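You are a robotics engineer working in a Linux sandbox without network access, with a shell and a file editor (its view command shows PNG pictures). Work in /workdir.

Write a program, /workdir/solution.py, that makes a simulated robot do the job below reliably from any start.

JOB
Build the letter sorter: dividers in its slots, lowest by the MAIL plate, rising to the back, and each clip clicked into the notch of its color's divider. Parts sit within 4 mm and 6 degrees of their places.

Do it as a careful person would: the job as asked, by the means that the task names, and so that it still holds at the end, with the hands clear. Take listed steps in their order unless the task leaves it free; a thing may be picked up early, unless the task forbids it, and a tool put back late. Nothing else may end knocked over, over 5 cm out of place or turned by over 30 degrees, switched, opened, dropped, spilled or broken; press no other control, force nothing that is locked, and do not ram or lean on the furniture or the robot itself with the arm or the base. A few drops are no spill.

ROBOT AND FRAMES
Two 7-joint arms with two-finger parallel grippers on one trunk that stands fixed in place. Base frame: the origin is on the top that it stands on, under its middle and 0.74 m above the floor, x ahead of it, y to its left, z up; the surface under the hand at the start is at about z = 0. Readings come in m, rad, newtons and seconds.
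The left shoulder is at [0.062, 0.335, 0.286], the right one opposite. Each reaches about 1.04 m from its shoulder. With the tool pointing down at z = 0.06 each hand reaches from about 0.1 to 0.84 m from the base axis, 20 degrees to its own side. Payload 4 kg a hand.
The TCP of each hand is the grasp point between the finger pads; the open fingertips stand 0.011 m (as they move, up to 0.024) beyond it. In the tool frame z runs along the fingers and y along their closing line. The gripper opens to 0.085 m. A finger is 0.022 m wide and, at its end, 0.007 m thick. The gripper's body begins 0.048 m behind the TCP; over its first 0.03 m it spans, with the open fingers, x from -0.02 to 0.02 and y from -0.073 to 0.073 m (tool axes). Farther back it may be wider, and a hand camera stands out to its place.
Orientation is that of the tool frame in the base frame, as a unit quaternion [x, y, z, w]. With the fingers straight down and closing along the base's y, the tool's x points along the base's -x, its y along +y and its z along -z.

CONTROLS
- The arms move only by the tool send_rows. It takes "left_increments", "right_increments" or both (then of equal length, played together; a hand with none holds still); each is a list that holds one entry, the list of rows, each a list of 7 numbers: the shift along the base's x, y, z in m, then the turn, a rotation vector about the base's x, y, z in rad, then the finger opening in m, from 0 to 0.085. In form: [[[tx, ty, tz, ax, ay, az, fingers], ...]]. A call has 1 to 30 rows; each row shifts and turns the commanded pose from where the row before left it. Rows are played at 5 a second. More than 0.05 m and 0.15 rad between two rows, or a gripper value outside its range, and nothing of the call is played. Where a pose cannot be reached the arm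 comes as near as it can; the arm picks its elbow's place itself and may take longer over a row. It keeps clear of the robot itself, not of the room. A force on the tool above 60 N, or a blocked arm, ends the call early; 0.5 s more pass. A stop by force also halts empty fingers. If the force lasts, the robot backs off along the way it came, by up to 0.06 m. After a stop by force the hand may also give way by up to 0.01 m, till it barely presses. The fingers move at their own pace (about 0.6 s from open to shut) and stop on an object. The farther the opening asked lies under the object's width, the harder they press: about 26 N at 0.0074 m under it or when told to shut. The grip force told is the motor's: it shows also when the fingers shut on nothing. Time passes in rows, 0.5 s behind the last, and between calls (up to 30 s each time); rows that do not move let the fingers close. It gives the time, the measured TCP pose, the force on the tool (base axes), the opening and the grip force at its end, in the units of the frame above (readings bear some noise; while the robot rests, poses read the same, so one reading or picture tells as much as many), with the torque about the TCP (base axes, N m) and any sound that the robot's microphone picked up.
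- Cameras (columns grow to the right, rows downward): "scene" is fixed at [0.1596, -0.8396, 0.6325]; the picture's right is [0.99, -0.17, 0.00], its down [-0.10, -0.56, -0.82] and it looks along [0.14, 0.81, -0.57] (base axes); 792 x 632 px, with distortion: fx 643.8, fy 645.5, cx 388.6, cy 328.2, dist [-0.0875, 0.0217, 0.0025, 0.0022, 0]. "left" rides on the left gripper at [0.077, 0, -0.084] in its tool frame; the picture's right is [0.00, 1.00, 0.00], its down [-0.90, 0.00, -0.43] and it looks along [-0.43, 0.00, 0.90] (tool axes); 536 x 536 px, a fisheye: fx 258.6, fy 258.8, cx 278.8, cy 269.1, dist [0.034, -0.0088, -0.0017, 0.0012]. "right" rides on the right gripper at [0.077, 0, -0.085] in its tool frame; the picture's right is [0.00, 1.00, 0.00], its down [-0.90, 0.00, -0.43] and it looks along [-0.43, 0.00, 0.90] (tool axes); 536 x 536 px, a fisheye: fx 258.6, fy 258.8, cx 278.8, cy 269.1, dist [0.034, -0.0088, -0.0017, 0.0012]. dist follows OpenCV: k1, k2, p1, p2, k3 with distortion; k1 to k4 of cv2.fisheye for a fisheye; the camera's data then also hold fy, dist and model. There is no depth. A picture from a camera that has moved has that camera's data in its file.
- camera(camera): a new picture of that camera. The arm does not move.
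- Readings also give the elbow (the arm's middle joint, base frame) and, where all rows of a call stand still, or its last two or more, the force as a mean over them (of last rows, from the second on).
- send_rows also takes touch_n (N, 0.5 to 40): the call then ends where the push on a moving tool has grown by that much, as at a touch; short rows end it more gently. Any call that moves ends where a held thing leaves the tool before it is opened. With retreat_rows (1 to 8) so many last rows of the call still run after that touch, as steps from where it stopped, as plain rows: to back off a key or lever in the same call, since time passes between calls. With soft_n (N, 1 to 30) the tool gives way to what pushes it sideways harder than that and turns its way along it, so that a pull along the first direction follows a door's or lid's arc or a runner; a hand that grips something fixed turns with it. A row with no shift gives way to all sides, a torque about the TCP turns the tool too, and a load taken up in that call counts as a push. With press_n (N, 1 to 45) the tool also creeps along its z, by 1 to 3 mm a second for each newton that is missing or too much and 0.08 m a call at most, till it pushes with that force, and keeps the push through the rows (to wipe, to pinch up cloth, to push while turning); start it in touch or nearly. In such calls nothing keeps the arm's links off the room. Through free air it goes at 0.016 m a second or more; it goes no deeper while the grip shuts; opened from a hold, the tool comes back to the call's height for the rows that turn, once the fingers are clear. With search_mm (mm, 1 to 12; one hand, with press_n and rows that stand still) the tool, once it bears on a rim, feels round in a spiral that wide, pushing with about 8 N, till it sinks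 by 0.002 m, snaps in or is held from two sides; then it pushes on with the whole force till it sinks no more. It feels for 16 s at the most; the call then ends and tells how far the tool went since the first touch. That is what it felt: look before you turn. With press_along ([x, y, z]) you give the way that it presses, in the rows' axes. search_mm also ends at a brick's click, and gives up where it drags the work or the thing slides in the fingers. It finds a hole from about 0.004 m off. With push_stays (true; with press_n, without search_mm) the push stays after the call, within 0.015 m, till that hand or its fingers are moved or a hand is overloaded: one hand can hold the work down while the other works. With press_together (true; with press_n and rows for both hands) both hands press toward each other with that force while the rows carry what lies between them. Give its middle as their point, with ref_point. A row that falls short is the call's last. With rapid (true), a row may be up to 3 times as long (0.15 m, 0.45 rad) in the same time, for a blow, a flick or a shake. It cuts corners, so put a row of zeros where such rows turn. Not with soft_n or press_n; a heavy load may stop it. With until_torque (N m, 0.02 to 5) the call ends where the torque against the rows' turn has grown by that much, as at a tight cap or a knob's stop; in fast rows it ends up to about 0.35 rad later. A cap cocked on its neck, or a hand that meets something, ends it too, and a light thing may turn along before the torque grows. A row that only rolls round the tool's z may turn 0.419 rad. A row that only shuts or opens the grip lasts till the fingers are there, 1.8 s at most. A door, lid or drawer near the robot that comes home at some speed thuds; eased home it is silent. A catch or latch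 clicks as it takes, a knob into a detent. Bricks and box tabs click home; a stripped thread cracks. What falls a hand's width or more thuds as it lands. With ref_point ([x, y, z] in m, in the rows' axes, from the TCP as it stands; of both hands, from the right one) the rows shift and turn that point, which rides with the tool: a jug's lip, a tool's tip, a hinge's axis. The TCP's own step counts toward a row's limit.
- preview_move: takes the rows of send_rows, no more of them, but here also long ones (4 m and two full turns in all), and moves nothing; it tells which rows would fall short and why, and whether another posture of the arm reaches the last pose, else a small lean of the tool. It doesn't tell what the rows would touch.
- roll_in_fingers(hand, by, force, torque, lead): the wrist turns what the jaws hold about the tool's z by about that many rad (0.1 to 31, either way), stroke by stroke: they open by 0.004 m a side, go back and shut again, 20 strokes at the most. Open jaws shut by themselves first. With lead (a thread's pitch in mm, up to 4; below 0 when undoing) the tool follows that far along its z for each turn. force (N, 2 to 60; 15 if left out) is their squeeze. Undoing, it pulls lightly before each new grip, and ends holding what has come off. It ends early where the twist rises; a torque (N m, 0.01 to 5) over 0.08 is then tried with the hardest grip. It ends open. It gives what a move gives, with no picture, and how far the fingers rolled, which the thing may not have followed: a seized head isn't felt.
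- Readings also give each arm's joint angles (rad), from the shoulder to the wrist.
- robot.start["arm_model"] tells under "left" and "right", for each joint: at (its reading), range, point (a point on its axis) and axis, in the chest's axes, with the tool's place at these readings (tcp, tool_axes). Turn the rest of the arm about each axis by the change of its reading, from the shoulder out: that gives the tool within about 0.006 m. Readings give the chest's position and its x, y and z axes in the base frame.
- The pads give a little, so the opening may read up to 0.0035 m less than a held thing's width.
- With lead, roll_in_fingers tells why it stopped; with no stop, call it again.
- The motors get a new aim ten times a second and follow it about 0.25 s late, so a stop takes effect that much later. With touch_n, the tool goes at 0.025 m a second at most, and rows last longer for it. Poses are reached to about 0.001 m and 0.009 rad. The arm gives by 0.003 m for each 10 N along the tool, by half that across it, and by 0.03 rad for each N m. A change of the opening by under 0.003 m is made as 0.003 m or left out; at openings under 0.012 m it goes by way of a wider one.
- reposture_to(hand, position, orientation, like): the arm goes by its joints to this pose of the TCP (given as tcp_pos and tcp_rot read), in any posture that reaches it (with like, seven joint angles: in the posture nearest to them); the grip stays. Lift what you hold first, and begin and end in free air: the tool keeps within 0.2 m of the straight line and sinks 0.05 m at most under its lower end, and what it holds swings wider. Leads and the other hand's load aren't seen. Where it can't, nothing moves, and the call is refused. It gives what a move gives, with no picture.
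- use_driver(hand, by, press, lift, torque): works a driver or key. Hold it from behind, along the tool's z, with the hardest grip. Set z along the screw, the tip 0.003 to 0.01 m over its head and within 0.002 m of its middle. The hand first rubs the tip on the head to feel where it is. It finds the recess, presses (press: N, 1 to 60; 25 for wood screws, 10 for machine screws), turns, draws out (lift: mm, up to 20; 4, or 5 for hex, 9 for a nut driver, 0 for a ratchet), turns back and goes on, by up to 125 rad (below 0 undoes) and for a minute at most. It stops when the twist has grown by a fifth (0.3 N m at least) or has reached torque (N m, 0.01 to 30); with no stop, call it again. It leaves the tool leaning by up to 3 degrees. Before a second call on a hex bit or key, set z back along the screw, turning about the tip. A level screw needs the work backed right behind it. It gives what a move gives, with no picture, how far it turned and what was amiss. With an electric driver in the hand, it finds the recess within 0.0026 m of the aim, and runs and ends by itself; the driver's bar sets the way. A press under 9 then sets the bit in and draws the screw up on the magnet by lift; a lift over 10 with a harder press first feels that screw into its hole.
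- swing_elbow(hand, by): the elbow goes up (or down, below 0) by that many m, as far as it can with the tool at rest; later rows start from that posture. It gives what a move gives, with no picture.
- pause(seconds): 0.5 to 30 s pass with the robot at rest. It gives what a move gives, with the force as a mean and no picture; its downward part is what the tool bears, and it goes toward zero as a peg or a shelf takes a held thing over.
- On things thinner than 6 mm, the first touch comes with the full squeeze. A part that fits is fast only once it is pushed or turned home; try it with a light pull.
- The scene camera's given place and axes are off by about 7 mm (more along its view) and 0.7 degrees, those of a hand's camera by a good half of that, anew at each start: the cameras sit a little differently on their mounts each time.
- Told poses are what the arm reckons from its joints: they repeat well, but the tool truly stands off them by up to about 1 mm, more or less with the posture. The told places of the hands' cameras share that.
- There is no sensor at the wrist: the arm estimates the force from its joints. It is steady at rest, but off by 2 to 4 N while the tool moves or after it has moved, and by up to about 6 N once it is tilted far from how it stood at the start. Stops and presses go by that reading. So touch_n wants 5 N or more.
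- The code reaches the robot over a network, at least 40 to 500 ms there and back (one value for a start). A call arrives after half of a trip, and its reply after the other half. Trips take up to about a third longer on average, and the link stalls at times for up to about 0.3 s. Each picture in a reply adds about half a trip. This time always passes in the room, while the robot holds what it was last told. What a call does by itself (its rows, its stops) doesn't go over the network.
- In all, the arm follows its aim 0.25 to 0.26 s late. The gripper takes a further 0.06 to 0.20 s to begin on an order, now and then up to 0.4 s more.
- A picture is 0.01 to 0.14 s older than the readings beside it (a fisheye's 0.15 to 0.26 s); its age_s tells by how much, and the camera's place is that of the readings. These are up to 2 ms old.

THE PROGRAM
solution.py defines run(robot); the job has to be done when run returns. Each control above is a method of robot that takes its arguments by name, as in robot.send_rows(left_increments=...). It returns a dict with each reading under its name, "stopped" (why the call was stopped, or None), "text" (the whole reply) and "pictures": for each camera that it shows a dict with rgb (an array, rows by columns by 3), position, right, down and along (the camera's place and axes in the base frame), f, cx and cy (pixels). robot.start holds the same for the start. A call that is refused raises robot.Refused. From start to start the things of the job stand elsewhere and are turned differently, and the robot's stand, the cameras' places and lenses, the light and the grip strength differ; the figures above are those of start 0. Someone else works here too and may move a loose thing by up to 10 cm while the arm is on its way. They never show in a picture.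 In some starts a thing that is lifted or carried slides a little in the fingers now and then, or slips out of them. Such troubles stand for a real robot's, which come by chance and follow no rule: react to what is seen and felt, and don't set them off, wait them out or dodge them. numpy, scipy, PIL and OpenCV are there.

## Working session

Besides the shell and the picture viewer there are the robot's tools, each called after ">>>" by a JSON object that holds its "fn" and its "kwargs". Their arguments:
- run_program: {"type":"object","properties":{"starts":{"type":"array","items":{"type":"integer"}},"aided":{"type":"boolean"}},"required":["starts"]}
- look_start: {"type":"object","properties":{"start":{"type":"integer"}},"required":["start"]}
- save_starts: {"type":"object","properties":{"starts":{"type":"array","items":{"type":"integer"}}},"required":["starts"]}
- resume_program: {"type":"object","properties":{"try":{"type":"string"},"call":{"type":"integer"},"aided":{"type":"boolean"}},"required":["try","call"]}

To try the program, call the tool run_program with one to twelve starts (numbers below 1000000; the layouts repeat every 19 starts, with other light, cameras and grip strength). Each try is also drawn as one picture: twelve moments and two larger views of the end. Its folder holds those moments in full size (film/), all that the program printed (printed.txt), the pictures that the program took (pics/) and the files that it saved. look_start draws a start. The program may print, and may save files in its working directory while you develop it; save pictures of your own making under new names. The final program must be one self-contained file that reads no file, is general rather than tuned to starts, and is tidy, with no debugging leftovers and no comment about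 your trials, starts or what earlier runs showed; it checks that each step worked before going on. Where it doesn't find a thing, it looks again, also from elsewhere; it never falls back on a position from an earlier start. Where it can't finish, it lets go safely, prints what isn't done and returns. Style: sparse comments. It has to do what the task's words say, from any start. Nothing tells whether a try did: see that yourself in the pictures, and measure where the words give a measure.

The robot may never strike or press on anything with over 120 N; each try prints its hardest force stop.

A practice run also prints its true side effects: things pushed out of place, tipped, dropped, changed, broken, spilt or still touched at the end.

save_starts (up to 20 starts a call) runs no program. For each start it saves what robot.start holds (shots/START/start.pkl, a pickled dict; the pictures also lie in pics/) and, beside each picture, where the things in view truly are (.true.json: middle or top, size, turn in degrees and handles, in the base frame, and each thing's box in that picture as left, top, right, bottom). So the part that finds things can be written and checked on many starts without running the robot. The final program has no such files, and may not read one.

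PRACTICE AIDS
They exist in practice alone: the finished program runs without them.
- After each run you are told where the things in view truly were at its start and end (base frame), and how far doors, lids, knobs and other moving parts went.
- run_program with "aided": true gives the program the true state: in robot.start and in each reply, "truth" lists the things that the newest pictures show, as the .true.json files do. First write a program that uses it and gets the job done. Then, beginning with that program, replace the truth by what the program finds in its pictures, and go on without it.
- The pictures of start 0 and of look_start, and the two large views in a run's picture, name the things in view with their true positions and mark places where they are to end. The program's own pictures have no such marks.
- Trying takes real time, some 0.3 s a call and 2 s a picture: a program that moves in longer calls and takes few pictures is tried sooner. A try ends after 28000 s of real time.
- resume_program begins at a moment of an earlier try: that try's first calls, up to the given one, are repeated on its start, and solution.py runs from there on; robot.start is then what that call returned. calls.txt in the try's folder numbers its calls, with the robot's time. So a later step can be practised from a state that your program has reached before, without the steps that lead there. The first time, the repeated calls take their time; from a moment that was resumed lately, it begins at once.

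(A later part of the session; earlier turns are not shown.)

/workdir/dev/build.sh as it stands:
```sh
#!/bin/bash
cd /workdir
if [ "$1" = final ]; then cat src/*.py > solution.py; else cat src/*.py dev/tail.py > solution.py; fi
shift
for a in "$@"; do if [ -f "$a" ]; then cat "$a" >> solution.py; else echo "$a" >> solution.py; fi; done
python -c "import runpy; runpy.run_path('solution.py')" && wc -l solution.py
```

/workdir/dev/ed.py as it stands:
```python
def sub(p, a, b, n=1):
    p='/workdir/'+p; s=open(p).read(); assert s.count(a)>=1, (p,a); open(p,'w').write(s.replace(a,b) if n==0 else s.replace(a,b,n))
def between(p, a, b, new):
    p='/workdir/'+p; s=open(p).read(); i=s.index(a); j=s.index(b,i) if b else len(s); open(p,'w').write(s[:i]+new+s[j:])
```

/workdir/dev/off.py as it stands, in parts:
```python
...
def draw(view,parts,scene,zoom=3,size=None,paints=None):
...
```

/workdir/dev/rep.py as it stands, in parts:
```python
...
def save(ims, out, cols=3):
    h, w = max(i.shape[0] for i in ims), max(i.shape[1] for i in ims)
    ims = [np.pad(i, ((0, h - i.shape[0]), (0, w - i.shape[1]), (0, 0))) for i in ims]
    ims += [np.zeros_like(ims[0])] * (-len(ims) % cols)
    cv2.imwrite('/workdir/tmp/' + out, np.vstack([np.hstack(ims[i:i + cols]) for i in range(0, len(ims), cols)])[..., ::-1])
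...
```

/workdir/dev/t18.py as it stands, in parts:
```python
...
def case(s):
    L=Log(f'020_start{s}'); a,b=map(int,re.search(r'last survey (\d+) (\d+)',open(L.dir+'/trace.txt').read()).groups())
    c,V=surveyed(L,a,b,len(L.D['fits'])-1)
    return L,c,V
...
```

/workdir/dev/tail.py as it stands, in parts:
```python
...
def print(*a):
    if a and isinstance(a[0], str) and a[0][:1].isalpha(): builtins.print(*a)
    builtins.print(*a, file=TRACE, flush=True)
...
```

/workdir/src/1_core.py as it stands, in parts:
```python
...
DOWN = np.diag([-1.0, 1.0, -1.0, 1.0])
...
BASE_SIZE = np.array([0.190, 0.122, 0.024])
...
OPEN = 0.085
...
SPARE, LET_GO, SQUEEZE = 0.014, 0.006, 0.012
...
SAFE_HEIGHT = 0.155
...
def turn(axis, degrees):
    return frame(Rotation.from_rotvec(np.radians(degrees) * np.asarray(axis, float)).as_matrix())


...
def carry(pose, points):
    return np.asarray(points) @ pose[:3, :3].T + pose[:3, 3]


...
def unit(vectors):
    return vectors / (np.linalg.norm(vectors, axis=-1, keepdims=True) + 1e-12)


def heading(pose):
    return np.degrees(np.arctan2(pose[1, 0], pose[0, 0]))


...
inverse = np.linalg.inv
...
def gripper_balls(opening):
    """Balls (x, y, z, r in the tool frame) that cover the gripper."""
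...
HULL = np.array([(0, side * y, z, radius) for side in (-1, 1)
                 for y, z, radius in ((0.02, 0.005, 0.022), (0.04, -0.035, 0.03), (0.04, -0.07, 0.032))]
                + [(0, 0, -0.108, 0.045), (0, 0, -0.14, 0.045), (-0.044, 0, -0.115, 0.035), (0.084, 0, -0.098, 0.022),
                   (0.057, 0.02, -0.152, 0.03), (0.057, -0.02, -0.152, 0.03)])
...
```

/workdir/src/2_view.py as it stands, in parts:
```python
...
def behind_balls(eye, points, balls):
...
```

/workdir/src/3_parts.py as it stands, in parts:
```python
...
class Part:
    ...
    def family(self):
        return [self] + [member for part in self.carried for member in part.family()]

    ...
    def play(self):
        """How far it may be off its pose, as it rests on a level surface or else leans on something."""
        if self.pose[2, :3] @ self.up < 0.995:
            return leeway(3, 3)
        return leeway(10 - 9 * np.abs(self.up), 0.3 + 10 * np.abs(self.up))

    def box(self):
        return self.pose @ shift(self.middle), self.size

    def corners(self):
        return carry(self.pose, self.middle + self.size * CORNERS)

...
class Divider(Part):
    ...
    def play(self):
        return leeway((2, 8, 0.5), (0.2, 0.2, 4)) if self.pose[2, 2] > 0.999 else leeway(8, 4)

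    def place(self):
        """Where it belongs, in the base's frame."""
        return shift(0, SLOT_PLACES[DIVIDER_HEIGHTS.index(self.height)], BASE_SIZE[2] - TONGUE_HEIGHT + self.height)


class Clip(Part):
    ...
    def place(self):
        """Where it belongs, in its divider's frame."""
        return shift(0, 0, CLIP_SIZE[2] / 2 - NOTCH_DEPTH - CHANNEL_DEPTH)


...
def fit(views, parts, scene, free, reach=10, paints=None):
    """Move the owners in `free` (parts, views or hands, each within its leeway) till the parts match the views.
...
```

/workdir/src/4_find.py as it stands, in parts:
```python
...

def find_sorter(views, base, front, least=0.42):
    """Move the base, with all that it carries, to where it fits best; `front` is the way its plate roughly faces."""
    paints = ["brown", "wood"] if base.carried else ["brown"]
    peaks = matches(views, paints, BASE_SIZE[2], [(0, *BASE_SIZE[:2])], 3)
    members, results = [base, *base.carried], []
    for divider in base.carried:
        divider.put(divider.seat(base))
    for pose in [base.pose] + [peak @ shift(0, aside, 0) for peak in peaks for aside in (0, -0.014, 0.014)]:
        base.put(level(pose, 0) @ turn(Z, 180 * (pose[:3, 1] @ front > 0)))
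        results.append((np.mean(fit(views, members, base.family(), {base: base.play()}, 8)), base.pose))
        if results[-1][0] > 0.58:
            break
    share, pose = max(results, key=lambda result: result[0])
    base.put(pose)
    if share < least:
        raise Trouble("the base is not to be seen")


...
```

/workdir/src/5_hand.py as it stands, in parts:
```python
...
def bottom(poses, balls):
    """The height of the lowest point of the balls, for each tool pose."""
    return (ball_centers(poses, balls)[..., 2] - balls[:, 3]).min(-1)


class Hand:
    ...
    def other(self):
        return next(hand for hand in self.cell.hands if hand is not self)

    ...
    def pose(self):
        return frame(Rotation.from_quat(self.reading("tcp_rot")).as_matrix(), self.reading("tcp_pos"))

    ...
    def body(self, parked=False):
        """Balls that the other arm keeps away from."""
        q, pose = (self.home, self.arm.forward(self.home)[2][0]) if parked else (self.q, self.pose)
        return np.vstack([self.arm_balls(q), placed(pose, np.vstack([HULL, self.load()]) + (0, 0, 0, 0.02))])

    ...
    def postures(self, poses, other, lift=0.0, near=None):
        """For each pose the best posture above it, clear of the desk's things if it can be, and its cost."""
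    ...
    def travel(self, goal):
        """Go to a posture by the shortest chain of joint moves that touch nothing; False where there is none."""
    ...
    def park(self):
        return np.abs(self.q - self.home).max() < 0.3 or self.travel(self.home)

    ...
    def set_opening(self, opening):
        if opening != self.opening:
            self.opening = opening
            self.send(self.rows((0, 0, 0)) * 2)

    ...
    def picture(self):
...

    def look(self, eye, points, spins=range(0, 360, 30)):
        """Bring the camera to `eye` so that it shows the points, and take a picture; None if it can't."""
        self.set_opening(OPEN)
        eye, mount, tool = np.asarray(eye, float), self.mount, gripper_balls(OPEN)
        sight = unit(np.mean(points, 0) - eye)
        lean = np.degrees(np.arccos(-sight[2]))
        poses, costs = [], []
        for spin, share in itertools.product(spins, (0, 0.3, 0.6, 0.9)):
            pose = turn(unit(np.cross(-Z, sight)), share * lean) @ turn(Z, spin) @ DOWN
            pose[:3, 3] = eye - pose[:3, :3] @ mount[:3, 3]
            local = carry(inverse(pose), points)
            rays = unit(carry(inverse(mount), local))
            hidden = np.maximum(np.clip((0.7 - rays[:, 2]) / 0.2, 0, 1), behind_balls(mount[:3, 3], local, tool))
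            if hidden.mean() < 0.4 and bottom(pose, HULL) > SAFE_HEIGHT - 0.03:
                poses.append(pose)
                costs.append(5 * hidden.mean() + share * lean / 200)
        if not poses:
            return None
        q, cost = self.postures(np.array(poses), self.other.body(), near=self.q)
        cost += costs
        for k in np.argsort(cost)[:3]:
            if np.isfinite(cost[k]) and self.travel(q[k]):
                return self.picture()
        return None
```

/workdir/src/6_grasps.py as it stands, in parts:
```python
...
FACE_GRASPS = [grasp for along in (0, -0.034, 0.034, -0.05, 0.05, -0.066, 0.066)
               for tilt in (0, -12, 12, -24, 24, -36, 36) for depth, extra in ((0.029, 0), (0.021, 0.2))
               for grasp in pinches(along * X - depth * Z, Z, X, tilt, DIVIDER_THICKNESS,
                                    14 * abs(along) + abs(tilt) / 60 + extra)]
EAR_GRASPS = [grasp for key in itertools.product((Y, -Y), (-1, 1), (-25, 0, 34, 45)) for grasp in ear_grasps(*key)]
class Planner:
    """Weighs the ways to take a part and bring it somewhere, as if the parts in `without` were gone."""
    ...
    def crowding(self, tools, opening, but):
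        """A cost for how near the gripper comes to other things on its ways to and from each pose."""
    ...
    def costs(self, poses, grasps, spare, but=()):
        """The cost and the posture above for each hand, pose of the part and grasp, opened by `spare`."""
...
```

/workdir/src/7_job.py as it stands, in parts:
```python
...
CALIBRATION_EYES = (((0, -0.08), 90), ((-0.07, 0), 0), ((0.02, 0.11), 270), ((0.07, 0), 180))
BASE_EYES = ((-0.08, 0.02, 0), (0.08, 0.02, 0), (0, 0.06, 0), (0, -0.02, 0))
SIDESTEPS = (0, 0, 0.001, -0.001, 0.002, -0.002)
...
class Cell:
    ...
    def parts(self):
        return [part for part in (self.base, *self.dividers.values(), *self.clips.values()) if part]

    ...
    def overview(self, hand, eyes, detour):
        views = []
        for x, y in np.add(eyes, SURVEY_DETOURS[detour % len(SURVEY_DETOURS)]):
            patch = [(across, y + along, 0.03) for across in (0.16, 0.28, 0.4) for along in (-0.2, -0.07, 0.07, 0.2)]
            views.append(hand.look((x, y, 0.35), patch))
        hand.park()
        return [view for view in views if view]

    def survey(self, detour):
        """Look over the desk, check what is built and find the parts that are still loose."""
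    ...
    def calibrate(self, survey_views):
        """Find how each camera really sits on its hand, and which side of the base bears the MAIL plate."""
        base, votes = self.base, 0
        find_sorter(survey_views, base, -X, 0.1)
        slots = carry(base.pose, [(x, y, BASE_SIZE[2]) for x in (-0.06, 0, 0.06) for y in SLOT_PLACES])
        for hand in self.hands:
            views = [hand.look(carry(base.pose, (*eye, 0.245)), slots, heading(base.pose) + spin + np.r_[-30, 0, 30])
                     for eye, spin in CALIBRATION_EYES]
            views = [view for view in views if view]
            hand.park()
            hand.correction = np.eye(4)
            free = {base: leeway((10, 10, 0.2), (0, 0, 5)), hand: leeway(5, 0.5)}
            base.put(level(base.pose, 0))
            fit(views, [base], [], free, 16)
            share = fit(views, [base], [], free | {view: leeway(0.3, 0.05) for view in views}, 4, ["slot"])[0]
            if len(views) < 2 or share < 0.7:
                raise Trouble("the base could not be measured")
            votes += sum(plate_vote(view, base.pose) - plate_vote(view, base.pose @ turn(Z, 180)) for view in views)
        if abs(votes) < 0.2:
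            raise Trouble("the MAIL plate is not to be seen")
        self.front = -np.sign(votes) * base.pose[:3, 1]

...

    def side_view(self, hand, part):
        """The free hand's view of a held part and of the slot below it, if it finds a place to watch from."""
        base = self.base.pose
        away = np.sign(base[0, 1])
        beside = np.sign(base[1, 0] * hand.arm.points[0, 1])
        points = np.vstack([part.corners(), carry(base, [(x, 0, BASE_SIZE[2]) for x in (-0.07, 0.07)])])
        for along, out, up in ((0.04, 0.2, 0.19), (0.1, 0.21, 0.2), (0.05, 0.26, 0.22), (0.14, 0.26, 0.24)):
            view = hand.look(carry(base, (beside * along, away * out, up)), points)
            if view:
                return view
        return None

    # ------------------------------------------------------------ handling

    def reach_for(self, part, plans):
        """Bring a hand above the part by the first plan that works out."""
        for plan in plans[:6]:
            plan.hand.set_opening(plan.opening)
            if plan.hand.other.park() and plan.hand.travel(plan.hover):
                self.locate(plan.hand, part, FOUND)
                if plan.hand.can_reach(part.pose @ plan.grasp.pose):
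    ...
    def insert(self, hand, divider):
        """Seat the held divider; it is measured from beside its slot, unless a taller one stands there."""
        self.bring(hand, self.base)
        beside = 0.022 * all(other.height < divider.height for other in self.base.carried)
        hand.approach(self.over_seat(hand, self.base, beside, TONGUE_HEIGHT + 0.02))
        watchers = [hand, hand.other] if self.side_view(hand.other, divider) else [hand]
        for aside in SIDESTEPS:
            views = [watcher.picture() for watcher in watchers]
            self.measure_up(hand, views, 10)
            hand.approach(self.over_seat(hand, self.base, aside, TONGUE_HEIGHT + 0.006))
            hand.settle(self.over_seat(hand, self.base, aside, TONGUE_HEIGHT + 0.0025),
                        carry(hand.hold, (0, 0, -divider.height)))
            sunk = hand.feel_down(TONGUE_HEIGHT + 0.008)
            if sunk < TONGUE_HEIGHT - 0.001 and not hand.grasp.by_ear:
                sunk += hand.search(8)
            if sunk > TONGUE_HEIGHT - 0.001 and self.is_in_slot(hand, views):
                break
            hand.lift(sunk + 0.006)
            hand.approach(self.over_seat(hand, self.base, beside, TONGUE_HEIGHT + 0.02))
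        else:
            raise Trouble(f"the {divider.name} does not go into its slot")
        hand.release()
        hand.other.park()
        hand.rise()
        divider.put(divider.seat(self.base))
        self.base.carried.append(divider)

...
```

```bash
cd /workdir; for f in tail.py drop.py h1.py t19.py rep.py ed.py brief.sh; do echo "=== $f"; cat dev/$f; done
```

```text
=== tail.py


# ---- development logging
import pickle, time, traceback, os
np.set_printoptions(precision=2, suppress=True, linewidth=200)
LOG = []
import builtins
TRACE = open('trace.txt', 'w') if os.path.basename(os.getcwd()) != 'workdir' else None
def print(*a):
    if a and isinstance(a[0], str) and a[0][:1].isalpha(): builtins.print(*a)
    builtins.print(*a, file=TRACE, flush=True)
def six(p): return np.r_[p[:3,3]*1000,np.degrees(Rotation.from_matrix(p[:3,:3]).as_rotvec())]
_vi = View.__init__
def _view_init(self, picture, hand):
    _vi(self, picture, hand); self.n = len(LOG)
    LOG.append(dict(pic={k: v for k, v in picture.items() if k != 'rgb'}, hand=hand.name, reply={k: v for k, v in hand.cell.reply.items() if k not in ('pictures','text','truth')}, corr=hand.correction.copy(), mounts=list(hand.mounts)))
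View.__init__ = _view_init
FITS = []
def state(p): return (type(p).__name__, getattr(p,'color',None), getattr(p,'height',None), p.pose.copy(), [c.name for c in p.carried])
_fit = fit
QUIET = [0]
def fit(views, parts, scene, free, reach=10, paints=None):
    before = [p.pose.copy() for p in parts]
    rec = dict(views=[v.n for v in views], parts=[state(p) for p in parts], scene=[state(p) for p in scene], corr={v.hand.name: v.hand.correction.copy() for v in views})
    r = _fit(views, parts, scene, free, reach, paints)
    if not QUIET[0]:
        rec['after'] = [state(p) for p in parts]; rec['offsets']=[v.offset.copy() for v in views]; FITS.append(rec)
        print('      fit#%d' % (len(FITS)-1), [v.n for v in views], '; '.join('%s %.2f %s' % (p.name, s, np.round(six(inverse(b) @ p.pose),1).tolist()) for p, s, b in zip(parts, r, before)))
    return r
def wrap(cls, name, quiet=False, show=None):
    f = getattr(cls, name)
    def g(self, *a, **k):
        cell = self if isinstance(self, Cell) else self.cell
        t0, c0 = cell.reply['t'], time.process_time()
        if show is None: print('%6.0f %s %s' % (t0, name, ' '.join(getattr(x, 'name', '') for x in a if hasattr(x, 'name'))))
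        QUIET[0] += quiet
        try: r = f(self, *a, **k)
        finally: QUIET[0] -= quiet
        if show: show(self, a, r, time.process_time() - c0)
        return r
    setattr(cls, name, g)
def show_calibrate(c, a, r, cpu): print('%6.0f calibrated views..%d' % (c.reply['t'], len(LOG)-1), [np.round(six(h.correction),2).tolist() for h in c.hands], c.front)
wrap(Cell, 'calibrate', False, show_calibrate)
def show_survey(c, a, r, cpu):
    print('%6.0f surveyed cpu %.0f views..%d' % (c.reply['t'], cpu, len(LOG)-1), 'corr', [np.round(six(h.correction),1).tolist() for h in c.hands])
    for p in c.parts(): print('       ', p.name, getattr(p,'height',''), np.round(p.pose[:3,3]*1000,1), 'yaw %.1f' % heading(p.pose), 'up', p.pose[2,:3], [x.name for x in p.carried])
def show_plans(s, a, r, cpu):
    print('       plans %d cpu %.1f' % (len(r), cpu), [(round(float(p.cost),2), p.hand.name, np.round(six(p.grasp.pose)[:3]).tolist(), round(float(np.degrees(np.arccos(np.clip(-(s.part.pose@p.grasp.pose)[2,2],-1,1))))), np.round(p.goal[:3,3],2).tolist()) for p in r[:1]])
def off_seat(h):
    if not h.held: return ''
    p=h.held; c=h.cell; carrier=c.base if isinstance(p,Divider) else next((d for d in c.base.carried if d.color==p.color),None)
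    if carrier is None: return ''
    pose=h.pose@h.hold; seat=max(p.seats(carrier),key=lambda s:s[:3,0]@pose[:3,0])
    if distance(pose,seat)>0.04: return ''
    low=(0,0,-p.height) if isinstance(p,Divider) else (0,0,-0.0125)
    return 'off '+str(np.round((carry(pose,low)-carry(seat,low))@c.base.pose[:3,:3]*1000,1).tolist())
def show_feel(h, a, r, cpu): print('       feel %.1f of %.1f' % (r*1000, a[0]*1000), off_seat(h), 'snap' if h.snapped else '')
def show_search(h, a, r, cpu): print('       search %.1f' % (r*1000), off_seat(h), 'snap' if h.snapped else '', (h.cell.reply['stopped'] or '')[30:150])
def show_in(c, a, r, cpu): print('       in slot', r)
def show_held(c, a, r, cpu): print('       held', np.round(six(a[0].hold),1).tolist(), 'corr', np.round(six(a[0].correction),2).tolist())
wrap(Hand,'search',False,show_search); wrap(Cell,'is_in_slot',False,show_in); wrap(Cell,'locate_held',False,show_held)
_cg = Hand.check_grip
def check_grip(self):
    if self.held and self.width < self.grasp.span - 0.003:
        print('       SLIP at %.1f' % self.cell.reply['t'], self.held.name, 'tcp', np.round(self.pose[:3,3]*1000), 'from', np.round(self.origin[:3,3]*1000), self.cell.reply['stopped'], [l for l in self.cell.reply['text'].split('\n') if 'heard' in l])
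    _cg(self)
Hand.check_grip = check_grip
def show_settle(h, a, r, cpu): print('       settle', np.round(six(inverse(a[0]) @ h.pose),1).tolist())
def show_look(h, a, r, cpu):
    if r is None: print('       no look', h.name, np.round(a[0],2))
def show_press(h, a, r, cpu): print('       press', h.snapped, off_seat(h), h.reading('wrist_force'))
def show_grip(h, a, r, cpu): print('       grip', h.name, h.width, h.reading('gripper_force'), h.reading('wrist_force'))
def show_travel(h, a, r, cpu):
    if not r: print('       no travel', h.name, np.round(h.q,2), np.round(a[0],2))
def show_reposture(h, a, r, cpu):
    if not r: print('       refused', h.name, np.round(a[0],2))
    elif np.abs(h.q-a[0]).max()>0.15: print('       other posture', h.name, np.round(a[0],2), h.q)
def show_reach(h, a, r, cpu):
    if not r: print('       cannot reach')
for n in ('seat_divider','mount_clip','click_on','push_home','set_down','back_off','free_clip','insert'): wrap(Cell, n)
wrap(Cell, 'survey', True, show_survey)
wrap(Planner, 'plans', False, show_plans)
for n, s in dict(feel_down=show_feel, settle=show_settle, look=show_look, press=show_press, grip=show_grip, travel=show_travel, reposture=show_reposture, can_reach=show_reach).items(): wrap(Hand, n, False, s)
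_run = run
def run(robot):
    _rp = robot.reposture_to
    def reposture_to(**k):
        try: return _rp(**k)
        except robot.Refused as e: print('       why:', str(e)[:260]); raise
    robot.reposture_to = reposture_to
    try: _run(robot)
    except Exception:
        print(traceback.format_exc()); raise
    finally:
        pickle.dump(dict(start={k: v for k, v in robot.start.items() if k != 'text'}, views=LOG, fits=FITS), open('log.pkl', 'wb'))
        print('cpu', time.process_time())
=== drop.py


# ---- development harness: lets go of held parts on the way, to practise the recovery
import zlib
DROP = dict(phase=None)
def drop_now(hand, direction):
    print('       DROP', hand.held.name, DROP['phase'], np.round((hand.pose @ hand.hold)[:3, 3] * 1000))
    DROP['phase'] = None
    step = list(unit(np.array(direction, float)) * 0.006) + [0, 0, 0]
    rows = [step + [hand.opening]] * 1 + [step + [hand.grasp.span + 0.009]] * 3 + [[0] * 6 + [hand.grasp.span + 0.009]] * 4 + [[0] * 6 + [hand.opening]] * 2
    hand.cell.reply = hand.robot.send_rows(**{hand.name + '_increments': [rows]})
    if hand.width > hand.grasp.span - 0.003:
        hand.cell.reply = hand.robot.send_rows(**{hand.name + '_increments': [[[0] * 6 + [hand.opening]] * 3]})
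    hand.check_grip()
def arm_drops(robot, choose):
    rng = np.random.default_rng(zlib.crc32(robot.start['pictures']['scene']['rgb'].tobytes()))
    grip, reposture, approach, lift = Hand.grip, Hand.reposture, Hand.approach, Hand.lift
    def grip2(h, part, span, *a):
        grip(h, part, span, *a); DROP['phase'] = choose(part, rng)
    def lift2(h, height):
        if h.held and DROP['phase'] == 'lift':
            lift(h, height * rng.uniform(0.3, 0.8)); drop_now(h, Z)
        lift(h, height)
    def reposture2(h, q):
        if h.held and DROP['phase'] == 'transit':
            mid = h.q + rng.uniform(0.15, 0.95) * (q - h.q)
            if reposture(h, mid): drop_now(h, h.arm.forward(q)[2][0][:3, 3] - h.pose[:3, 3])
        return reposture(h, q)
    def approach2(h, pose):
        if h.held and DROP['phase'] == 'descent' and (isinstance(h.held, Divider) or distance(pose, h.cell.base.pose) < 0.2 and pose[2, 3] > 0.08):
            now = h.pose; u = rng.uniform(0.05, 0.8)
            approach(h, frame(now[:3, :3], now[:3, 3] + u * (pose[:3, 3] - now[:3, 3])))
            drop_now(h, pose[:3, 3] - h.pose[:3, 3])
        approach(h, pose)
    Hand.grip, Hand.reposture, Hand.approach, Hand.lift = grip2, reposture2, approach2, lift2
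    return rng
=== h1.py
def _run(robot):
    cell = Cell(robot); cell.survey(0); cell.back_off()
    plan = {}
    rng = arm_drops(robot, lambda part, rng: plan.get(part.color))
    first = rng.integers(0, 4)
    for k, divider in enumerate(list(cell.dividers)):
        plan[divider.color] = None if k < first else rng.choice(['transit', 'descent'] if k == first else ['transit', 'transit', 'lift'])
        try:
            cell.seat_divider(divider)
        except Trouble as t:
            print(' ', t); cell.back_off()
    cell.hands[1].park(); n = len(LOG)
    for hand in cell.hands: cell.overview(hand, SURVEY_EYES[hand.name], 1)
    print('  last survey', n, len(LOG) - 1)
    FITS.append(dict(views=[], parts=[], after=[], offsets=[], corr={}, scene=[state(p) for p in cell.parts()]))
=== t19.py
exec(open('t18.py').read().split("if __name__")[0])
Hand.park=lambda h: True
ims=[]
for s in map(int,sys.argv[1:] or CASES):
    L,c,V=case(s)
    c.overview=lambda hand,eyes,detour: [v for v in V if v.hand is hand]
    t=time.process_time()
    try: c.survey(1)
    except Trouble as e: print(s,e); continue
    print(s,'cpu %.0f'%(time.process_time()-t),'carried',[d.color for d in c.base.carried],'missing',[k for k,v in {**c.dividers}.items() if not v],[k for k,v in c.clips.items() if not v])
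    for color,d in c.dividers.items():
        if d and d not in c.base.carried and color in CASES[s]:
            t=time.process_time(); P=Planner(c,d).divider_plans(c.base)
            print('   ',color,np.round(d.box()[0][:3,3]*1000),d.pose[2,:3],len(P),'cpu %.1f'%(time.process_time()-t))
            for p in P[:2]: print('         %.2f'%p.cost,p.hand.name,'ear' if p.grasp.by_ear else 'face','tilt %.0f'%np.degrees(np.arcsin(-p.grasp.pose[2,2])),'x.up %.2f'%(p.grasp.pose[:3,0]@d.up),'goal',np.round(p.goal[:3,3],2),'back at goal',-(p.goal@p.grasp.pose)[:3,2])
    im=clutter_image(c); ims.append(im)
save(ims,'a.png',2)
=== rep.py
exec(open('/workdir/dev/off.py').read())
class Log:
    def __init__(s, run):
        s.dir = run if os.path.isdir(run) else glob.glob('/workdir/runs/%s' % run)[0]
        s.D = D = pickle.load(open(s.dir + '/log.pkl', 'rb'))
        s.robot = FakeRobot(); s.robot.start = D['start']
        s.cell = Cell(s.robot); s.H = {h.name: h for h in s.cell.hands}; s.cache = {}
        s.files = [f for f in sorted(glob.glob(s.dir + '/pics/*.png')) if not os.path.basename(f).startswith('000')]
    def view(s, n, corr=True):
        v = s.D['views'][n]; h = s.H[v['hand']]
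        s.cell.reply = v['reply']; h.mounts = list(v['mounts'])
        if corr: h.correction = v['corr'].copy()
        if n not in s.cache:
            pic = dict(v['pic'])
            if 'rgb' not in pic: pic['rgb'] = cv2.imread(s.files[v.get('k', n)])[..., ::-1]
            s.cache[n] = View(pic, h); s.cache[n].n = n
        return s.cache[n]
    def make(s, states):
        out = []
        for kind, color, height, pose, carried in states:
            p = Base(pose.copy()) if kind == 'Base' else Divider(color, height, pose.copy()) if kind == 'Divider' else Clip(color, pose.copy())
            p.names = carried; out.append(p)
        by = {p.name: p for p in out}
        for p in out:
            for n in p.names:
                if n in by: p.carried.append(by[n])
        return by
    def fit(s, k, after=True):
        F = s.D['fits'][k]; V = [s.view(n) for n in F['views']]
        for v, o in zip(V, F['offsets']): v.offset = o.copy() if after else np.eye(4); v.hand.correction = F['corr'][v.hand.name].copy()
        names = [p for p in s.make(F['parts'])]
        allst = {n: st for n, st in zip(s.make(F['scene']), F['scene'])}
        allst.update(zip(names, F['after'] if after else F['parts']))
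        by = s.make(list(allst.values()))
        return V, [by[n] for n in names], list(by.values())
    def show(s, ks, out, zoom=3, size=600, cols=3):
        ims = []
        for k in ks:
            V, P, S = s.fit(k)
            for v in V:
                im = np.ascontiguousarray(draw(v, P, S, zoom, size)); cv2.putText(im, 'fit %d view %d' % (k, v.n), (5, 20), 0, 0.6, (255, 0, 0), 2); ims.append(im)
        save(ims, out, cols)
def save(ims, out, cols=3):
    h, w = max(i.shape[0] for i in ims), max(i.shape[1] for i in ims)
    ims = [np.pad(i, ((0, h - i.shape[0]), (0, w - i.shape[1]), (0, 0))) for i in ims]
    ims += [np.zeros_like(ims[0])] * (-len(ims) % cols)
    cv2.imwrite('/workdir/tmp/' + out, np.vstack([np.hstack(ims[i:i + cols]) for i in range(0, len(ims), cols)])[..., ::-1])
def surveyed(L, first, last, k):
    """cell with the scene of fit k and a survey made of views first..last"""
    c=L.cell; V0,P,S=L.fit(k); by={p.name:p for p in S}
    c.base=by['base']; c.front=-c.base.pose[:3,1]; c.dividers={d.color:d for d in sorted([p for p in S if isinstance(p,Divider)],key=lambda d:d.height)}; c.heights={k:d.height for k,d in c.dividers.items()}
    c.clips={p.color:p for p in S if isinstance(p,Clip)}
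    V=[L.view(n) for n in range(first,last+1)]
    for h in c.hands: h.correction=L.D['views'][-1 if L.D['views'][-1]['hand']==h.name else max(i for i,v in enumerate(L.D['views']) if v['hand']==h.name)]['corr'].copy()
    return c,V
def clutter_image(c):
    C=c.clutter; im=np.zeros((*C.heights.shape,3),np.uint8)
    im[...,0]=np.clip(C.heights*1700,0,255); im[...,1]=np.clip(C.bare*4000,0,200); im[...,2]=(C.heights>0)*90
    im=cv2.resize(im,None,fx=3,fy=3,interpolation=cv2.INTER_NEAREST)
    for p in c.parts():
        cv2.polylines(im,[cv2.convexHull(((p.corners()[:,:2]-Grid.LOW)/0.005*3+1)[:,::-1].astype(np.int32))],True,(255,255,255),1)
    return np.ascontiguousarray(im[::-1,::-1])
=== ed.py
def sub(p, a, b, n=1):
    p='/workdir/'+p; s=open(p).read(); assert s.count(a)>=1, (p,a); open(p,'w').write(s.replace(a,b) if n==0 else s.replace(a,b,n))
def between(p, a, b, new):
    p='/workdir/'+p; s=open(p).read(); i=s.index(a); j=s.index(b,i) if b else len(s); open(p,'w').write(s[:i]+new+s[j:])
=== brief.sh
#!/bin/bash
# brief trace of a run
grep -v "fit#\|settle\|other posture" /workdir/runs/$1/trace.txt | cut -c1-${2:-170}
```

```bash
cd /workdir/dev; cat t18.py off.py mkres.py; ls /workdir/runs | tail -30; nproc; free -g
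```

```text
exec(open('rep.py').read())
import time,re
CASES={1:['blue'],2:['yellow'],3:['green'],4:['blue','green'],5:['green'],7:['red','blue'],8:['blue','yellow','red'],9:['yellow','blue']}
def case(s):
    L=Log(f'020_start{s}'); a,b=map(int,re.search(r'last survey (\d+) (\d+)',open(L.dir+'/trace.txt').read()).groups())
    c,V=surveyed(L,a,b,len(L.D['fits'])-1)
    return L,c,V
if __name__=='__main__':
  ims=[]
  for s in map(int,sys.argv[1:] or CASES):
    L,c,V=case(s)
    try: find_sorter(V,c.base,c.front)
    except Trouble as t: print(s,t)
    print(s,'base',np.round(c.base.pose[:3,3]*1000),'%.1f'%heading(c.base.pose))
    scene=c.base.family()
    for color in CASES[s]:
        d=next(d for d in c.dividers if d.color==color); t=time.process_time()
        r=find_fallen(V,d,scene)
        sh=fit(V,[d],scene,{d:leeway(1,1)},3)[0]
        print('  ',color,r is not None,'%.2f'%sh,np.round(d.box()[0][:3,3]*1000),d.pose[2,:3],'cpu %.1f'%(time.process_time()-t))
        v=min(V,key=lambda v:np.linalg.norm(v.eye-d.box()[0][:3,3]))
        im=np.ascontiguousarray(draw(v,[d],scene,2,400)); cv2.putText(im,f'{s} {color} {sh:.2f}',(5,20),0,0.6,(255,0,0),2); ims.append(im)
        scene=scene+[d]
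  save(ims,'a.png',4)
import glob, pickle, sys, os, json
from cam import tile, grid
for f in sorted(glob.glob('/workdir/src/[1-8]_*.py')): exec(compile(open(f).read(),f,'exec'))
np.set_printoptions(precision=2,suppress=True,linewidth=200)
class FakeRobot:
    class Refused(Exception): pass
class FakeCell:
    def __init__(s,start):
        s.robot=FakeRobot(); s.robot.start=start; s.reply=start; s.hands=[Hand('right',s),Hand('left',s)]
def load_survey(f):
    D=pickle.load(open(f,'rb')); st=dict(D['start'],pictures=D['startpics'])
    c=FakeCell(st); H={h.name:h for h in c.hands}; V=[]
    for v in D['views']:
        c.reply=v['reply']; w=View(v['pic'],H[v['hand']]); w.tag=v['tag']; V.append(w)
    T={t['name']:t for v in D['views'] for t in v['reply'].get('truth',[])}
    T.update({t['name']:t for t in D['truth']})
    return c,V,T
SURVEYS=sorted(glob.glob('/workdir/runs/00[67]*/data.pkl'))
def u8(v): return np.clip(v.rgb*200,0,255).astype(np.uint8)
def draw(view,parts,scene,zoom=3,size=None,paints=None):
    os_=[Outline(view,p,scene,paints) for p in parts]; os_=[o for o in os_ if len(o.local)]
    im=cv2.resize(u8(view),None,fx=zoom,fy=zoom,interpolation=cv2.INTER_CUBIC)
    pts=[]
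    for o in os_:
        o.measure(3)
        uv=(view.project(o.points)+0.5)*zoom-0.5; pts.append(uv)
        for p,f,m in zip(uv,o.found,o.miss):
            cv2.circle(im,(int(p[0]*16),int(p[1]*16)),14,(0,255,255) if f and abs(m)<1.5 else (255,0,255),-1,cv2.LINE_AA,4)
    if size:
        c=np.vstack(pts).mean(0).astype(int) if pts else np.array(im.shape[:2])//2
        im=np.pad(im,((size,size),(size,size),(0,0)))[c[1]+size//2:c[1]+size+size//2,c[0]+size//2:c[0]+size+size//2]
    return im
def six(p): return np.r_[p[:3,3]*1000,np.degrees(Rotation.from_matrix(p[:3,:3]).as_rotvec())]
def true_base(T):
    b=T['letter sorter base']; return shift(b['centre'][0],b['centre'][1],0)@turn(Z,b['yaw'])
def DEBUG(*a): pass
def calibrate(c,V,T):
    for h in c.hands:
        base=Base(true_base(T)); W=[v for v in V if v.tag=='calib' and v.hand is h]
        fit(W,[base],[],{base:leeway((10,10,0),(0,0,5)),h:leeway(4,0.4)},14)
    return base
def err(part,t):
    c=part.box()[0][:3,3]; return 'd',(c-t['centre'])*1000,'%.1f'%((heading(part.pose)-t['yaw']+90)%180-90)
# usage: mkres.py RUN FIT HAND|- body.py   -> solution.py that restores the state of that fit
import sys, base64, subprocess
exec(open('/workdir/dev/rep.py').read())
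L=Log(sys.argv[1]); V,P,S=L.fit(int(sys.argv[2]))
st=dict(L.D['start']); st['pictures']={n:{k:v for k,v in p.items() if k!='rgb'} for n,p in st['pictures'].items()}
last={v["hand"]:v for v in L.D["views"][:max([v.n for v in V] or [9999])+1]}
state=dict(start=st,parts=[(type(p).__name__,getattr(p,'color',None),getattr(p,'height',None),p.pose.tolist(),[c.name for c in p.carried]) for p in S],
  corr={n:v['corr'].tolist() for n,v in last.items()},mounts={n:np.array(v['mounts']).tolist() for n,v in last.items()},
  held=None if sys.argv[3]=='-' else (sys.argv[3],P[0].name,(inverse(V[0].tool)@P[0].pose).tolist()))
def plain(x):
    if isinstance(x,dict): return {k:plain(v) for k,v in x.items()}
    if isinstance(x,(list,tuple,np.ndarray)): return [plain(v) for v in x]
    return x.item() if hasattr(x,'item') else x
code='\nSTATE=%r\n'%plain(state)+'''
def restore(robot):
    robot.start=STATE['start']; c=Cell(robot); c.reply=robot.pause(seconds=0.5); by={}
    for kind,color,height,pose,carried in STATE['parts']:
        pose=np.array(pose); p=Base(pose) if kind=='Base' else Divider(color,height,pose) if kind=='Divider' else Clip(color,pose); p.names=carried; by[p.name]=p
    for p in by.values(): p.carried=[by[n] for n in p.names]
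    c.base=by['base']; c.front=-c.base.pose[:3,1]; c.dividers={d.color:d for d in sorted([p for p in by.values() if isinstance(p,Divider)],key=lambda d:d.height)}; c.heights={k:d.height for k,d in c.dividers.items()}; c.clips={p.color:p for p in by.values() if isinstance(p,Clip)}
    for h in c.hands:
        h.correction=np.array(STATE['corr'][h.name]); h.mounts=list(np.array(STATE['mounts'][h.name])); h.opening=OPEN if h.width>0.08 else h.width
        if STATE['held'] and STATE['held'][0]==h.name:
            h.held=by[STATE['held'][1]]; h.hold=np.array(STATE['held'][2]); h.opening=0.0; h.grasp=Grasp(inverse(h.hold),h.width,0); h.origin=h.pose
    return c
'''
src=''.join(open(f).read() for f in sorted(glob.glob('/workdir/src/*.py')))+open('/workdir/dev/tail.py').read()
open('/workdir/solution.py','w').write(src+code+open(sys.argv[4]).read())
015_start3
015_start4
015_start5
015_start6
016_start4
017_start0
017_start10
017_start12
017_start3
017_start7
017_start9
018_start13
018_start14
018_start15
018_start16
019_start19
019_start20
019_start21
019_start23
019_start33
019_start35
020_start1
020_start2
020_start3
020_start4
020_start5
020_start7
020_start8
020_start9
021_start1
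2
               total        used        free      shared  buff/cache   available
Mem:               3           0           3           0           0           3
Swap:              0           0           0
```

```bash
cd /workdir/dev; cat > t20.py <<'E'
exec(open('t18.py').read().split("if __name__")[0])
Hand.park=lambda h: True
L,c,V=case(2)
c.overview=lambda hand,eyes,detour: [v for v in V if v.hand is hand]
c.survey(1)
d=c.dividers['yellow']
print(np.round(d.corners()*1000), d.pose)
P=Planner(c,d)
for name,G,spare in (('ear',EAR_GRASPS,LET_GO),('face',FACE_GRASPS,LET_GO)):
    tools=d.pose@np.array([g.pose for g in G])
    cr=P.crowding(tools,G[0].span+spare,())
    cost,h=P.costs([d.pose],G,spare)
    for g,t,a,b in zip(G,tools,cr,cost[:,0].T):
        if t[2,2]<0 and (name=='ear' or np.isfinite(a)): print(name,np.round(t[:3,3]*1000),t[:3,2],'%.1f'%(bottom(t,gripper_balls(g.span+spare))*1000),a,b)
v=sorted(V,key=lambda v:np.linalg.norm(v.eye-d.box()[0][:3,3]))[:3]
save([np.ascontiguousarray(draw(w,[d],c.parts(),2,500)) for w in v],'a.png',3)
L,c,V=case(8)
base=c.base
print(base.pose, [p.name for p in base.carried])
print(fit(V,[base,*base.carried],base.family(),{base:base.play()},8))
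E
time python t20.py
```

```text
[[157. 148.  49.]
 [ 91. 153.   4.]
 [160. 148.  46.]
 [ 93. 153.   1.]
 [171. 317.  48.]
 [104. 323.   3.]
 [174. 317.  45.]
 [107. 322.  -1.]] [[ 0.08  0.56 -0.82  0.1 ]
 [ 1.   -0.05  0.06  0.24]
 [-0.01 -0.83 -0.56  0.  ]
 [ 0.    0.    0.    1.  ]]
ear [ 89. 186.  21.] [ 0.16 -0.09 -0.98] 0.5 inf [inf inf]
ear [ 89. 186.  21.] [ 0.16 -0.09 -0.98] 0.5 inf [inf inf]
ear [ 86. 185.  15.] [ 0.56 -0.05 -0.83] -7.0 inf [inf inf]
ear [ 86. 185.  15.] [ 0.56 -0.05 -0.83] -7.0 inf [inf inf]
ear [ 88. 185.  21.] [ 0.93  0.02 -0.38] -1.9 inf [inf inf]
ear [ 86. 185.  19.] [ 0.98  0.04 -0.19] -25.3 inf [inf inf]
ear [ 98. 291.  21.] [ 0.17  0.05 -0.98] 0.3 inf [inf inf]
ear [ 98. 291.  21.] [ 0.17  0.05 -0.98] 0.3 inf [inf inf]
ear [ 94. 292.  14.] [ 0.56 -0.05 -0.83] -7.2 inf [inf inf]
ear [ 94. 292.  14.] [ 0.56 -0.05 -0.83] -7.2 inf [inf inf]
ear [ 97. 291.  20.] [ 0.91 -0.18 -0.38] -2.8 inf [inf inf]
ear [ 95. 292.  18.] [ 0.96 -0.2  -0.19] -26.2 inf [inf inf]
[[-0.    1.   -0.    0.21]
 [-1.   -0.   -0.    0.04]
 [-0.    0.    1.    0.  ]
 [ 0.    0.    0.    1.  ]] []
[np.float64(0.29462198014239416)]
real	0m25.133s
user	0m23.798s
sys	0m1.051s
```

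View /workdir/tmp/a.png

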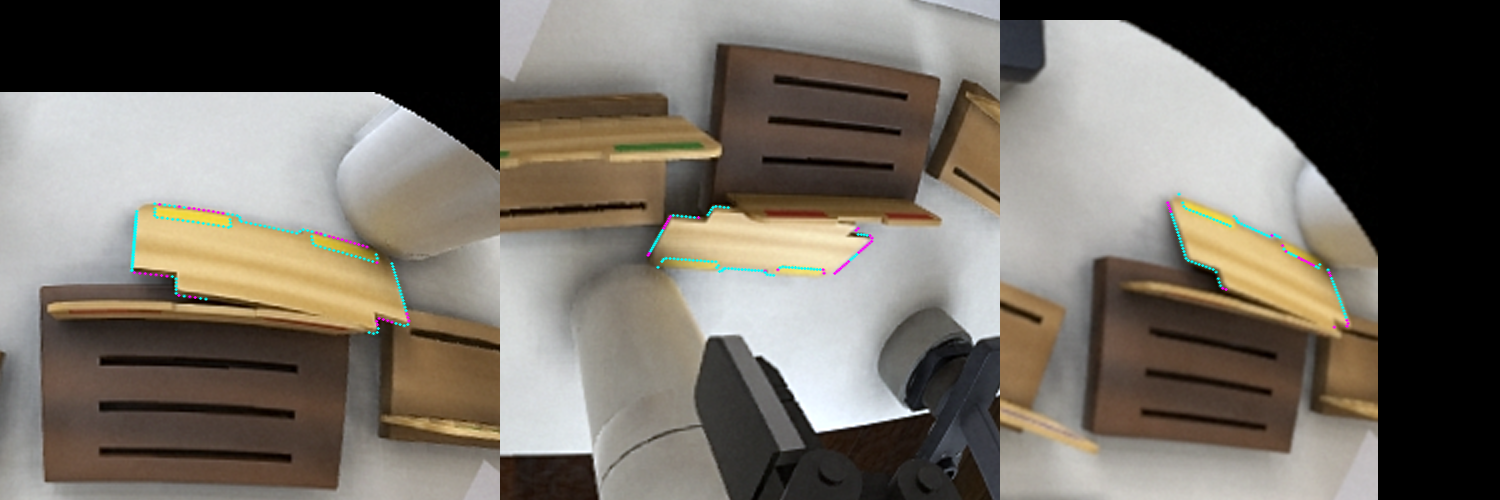

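```bash
cd /workdir; cp -r src bak/src_022pre; cat > /tmp/e.py <<'E'
exec(open('/workdir/dev/ed.py').read())
sub('src/4_find.py','def find_sorter(views, base, front, least=0.42):','def find_sorter(views, base, front, least=0.25):')
between('src/5_hand.py','    def look(self, eye, points',None,'''    def aim(self, eye, points, spins=range(0, 360, 30)):
        """Bring the camera to `eye` so that it shows the points; False if it can't be done."""
        self.set_opening(OPEN)
        eye, mount, tool = np.asarray(eye, float), self.mount, gripper_balls(OPEN)
        sight = unit(np.mean(points, 0) - eye)
        lean = np.degrees(np.arccos(-sight[2]))
        poses, costs = [], []
        for spin, share in itertools.product(spins, (0, 0.3, 0.6, 0.9)):
            pose = turn(unit(np.cross(-Z, sight)), share * lean) @ turn(Z, spin) @ DOWN
            pose[:3, 3] = eye - pose[:3, :3] @ mount[:3, 3]
            local = carry(inverse(pose), points)
            rays = unit(carry(inverse(mount), local))
            hidden = np.maximum(np.clip((0.7 - rays[:, 2]) / 0.2, 0, 1), behind_balls(mount[:3, 3], local, tool))
            if hidden.mean() < 0.4 and bottom(pose, HULL) > SAFE_HEIGHT - 0.03:
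                poses.append(pose)
                costs.append(5 * hidden.mean() + share * lean / 200)
        if not poses:
            return False
        q, cost = self.postures(np.array(poses), self.other.body(), near=self.q)
        cost += costs
        return any(np.isfinite(cost[k]) and self.travel(q[k]) for k in np.argsort(cost)[:3])
''')
sub('src/7_job.py','''            views.append(hand.look((x, y, 0.35), patch))
        hand.park()
        return [view for view in views if view]
''','''            if hand.aim((x, y, 0.35), patch):
                views.append(hand.picture())
        hand.park()
        return views
''')
sub('src/7_job.py','''            views = [hand.look(carry(base.pose, (*eye, 0.245)), slots, heading(base.pose) + spin + np.r_[-30, 0, 30])
                     for eye, spin in CALIBRATION_EYES]
            views = [view for view in views if view]
''','''            views = [hand.picture() for eye, spin in CALIBRATION_EYES
                     if hand.aim(carry(base.pose, (*eye, 0.245)), slots, heading(base.pose) + spin + np.r_[-30, 0, 30])]
''')
between('src/7_job.py','    def side_view(self, hand, part):','    # ------------------------------------------------------------ handling','''    def watch(self, hand, part):
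        """Bring the free hand to where it sees a held part and the slot below it, if there is such a place."""
        base = self.base.pose
        mirror = np.sign([base[1, 0] * hand.arm.points[0, 1], base[0, 1], 1])
        points = np.vstack([part.corners(), carry(base, [(x, 0, BASE_SIZE[2]) for x in (-0.07, 0.07)])])
        return any(hand.aim(carry(base, mirror * eye), points) for eye in SIDE_EYES)

''')
sub('src/7_job.py','self.side_view(hand.other, divider)','self.watch(hand.other, divider)')
sub('src/7_job.py','BASE_EYES = ','SIDE_EYES = ((0.04, 0.2, 0.19), (0.1, 0.21, 0.2), (0.05, 0.26, 0.22), (0.14, 0.26, 0.24))\nBASE_EYES = ')
sub('dev/tail.py',"    if r is None: print('       no look'","    if not r: print('       no look'")
sub('dev/tail.py',"look=show_look","aim=show_look")
E
python /tmp/e.py; grep -n "\.look(" src/*.py; dev/build.sh dev
```

```text
1827 solution.py
```

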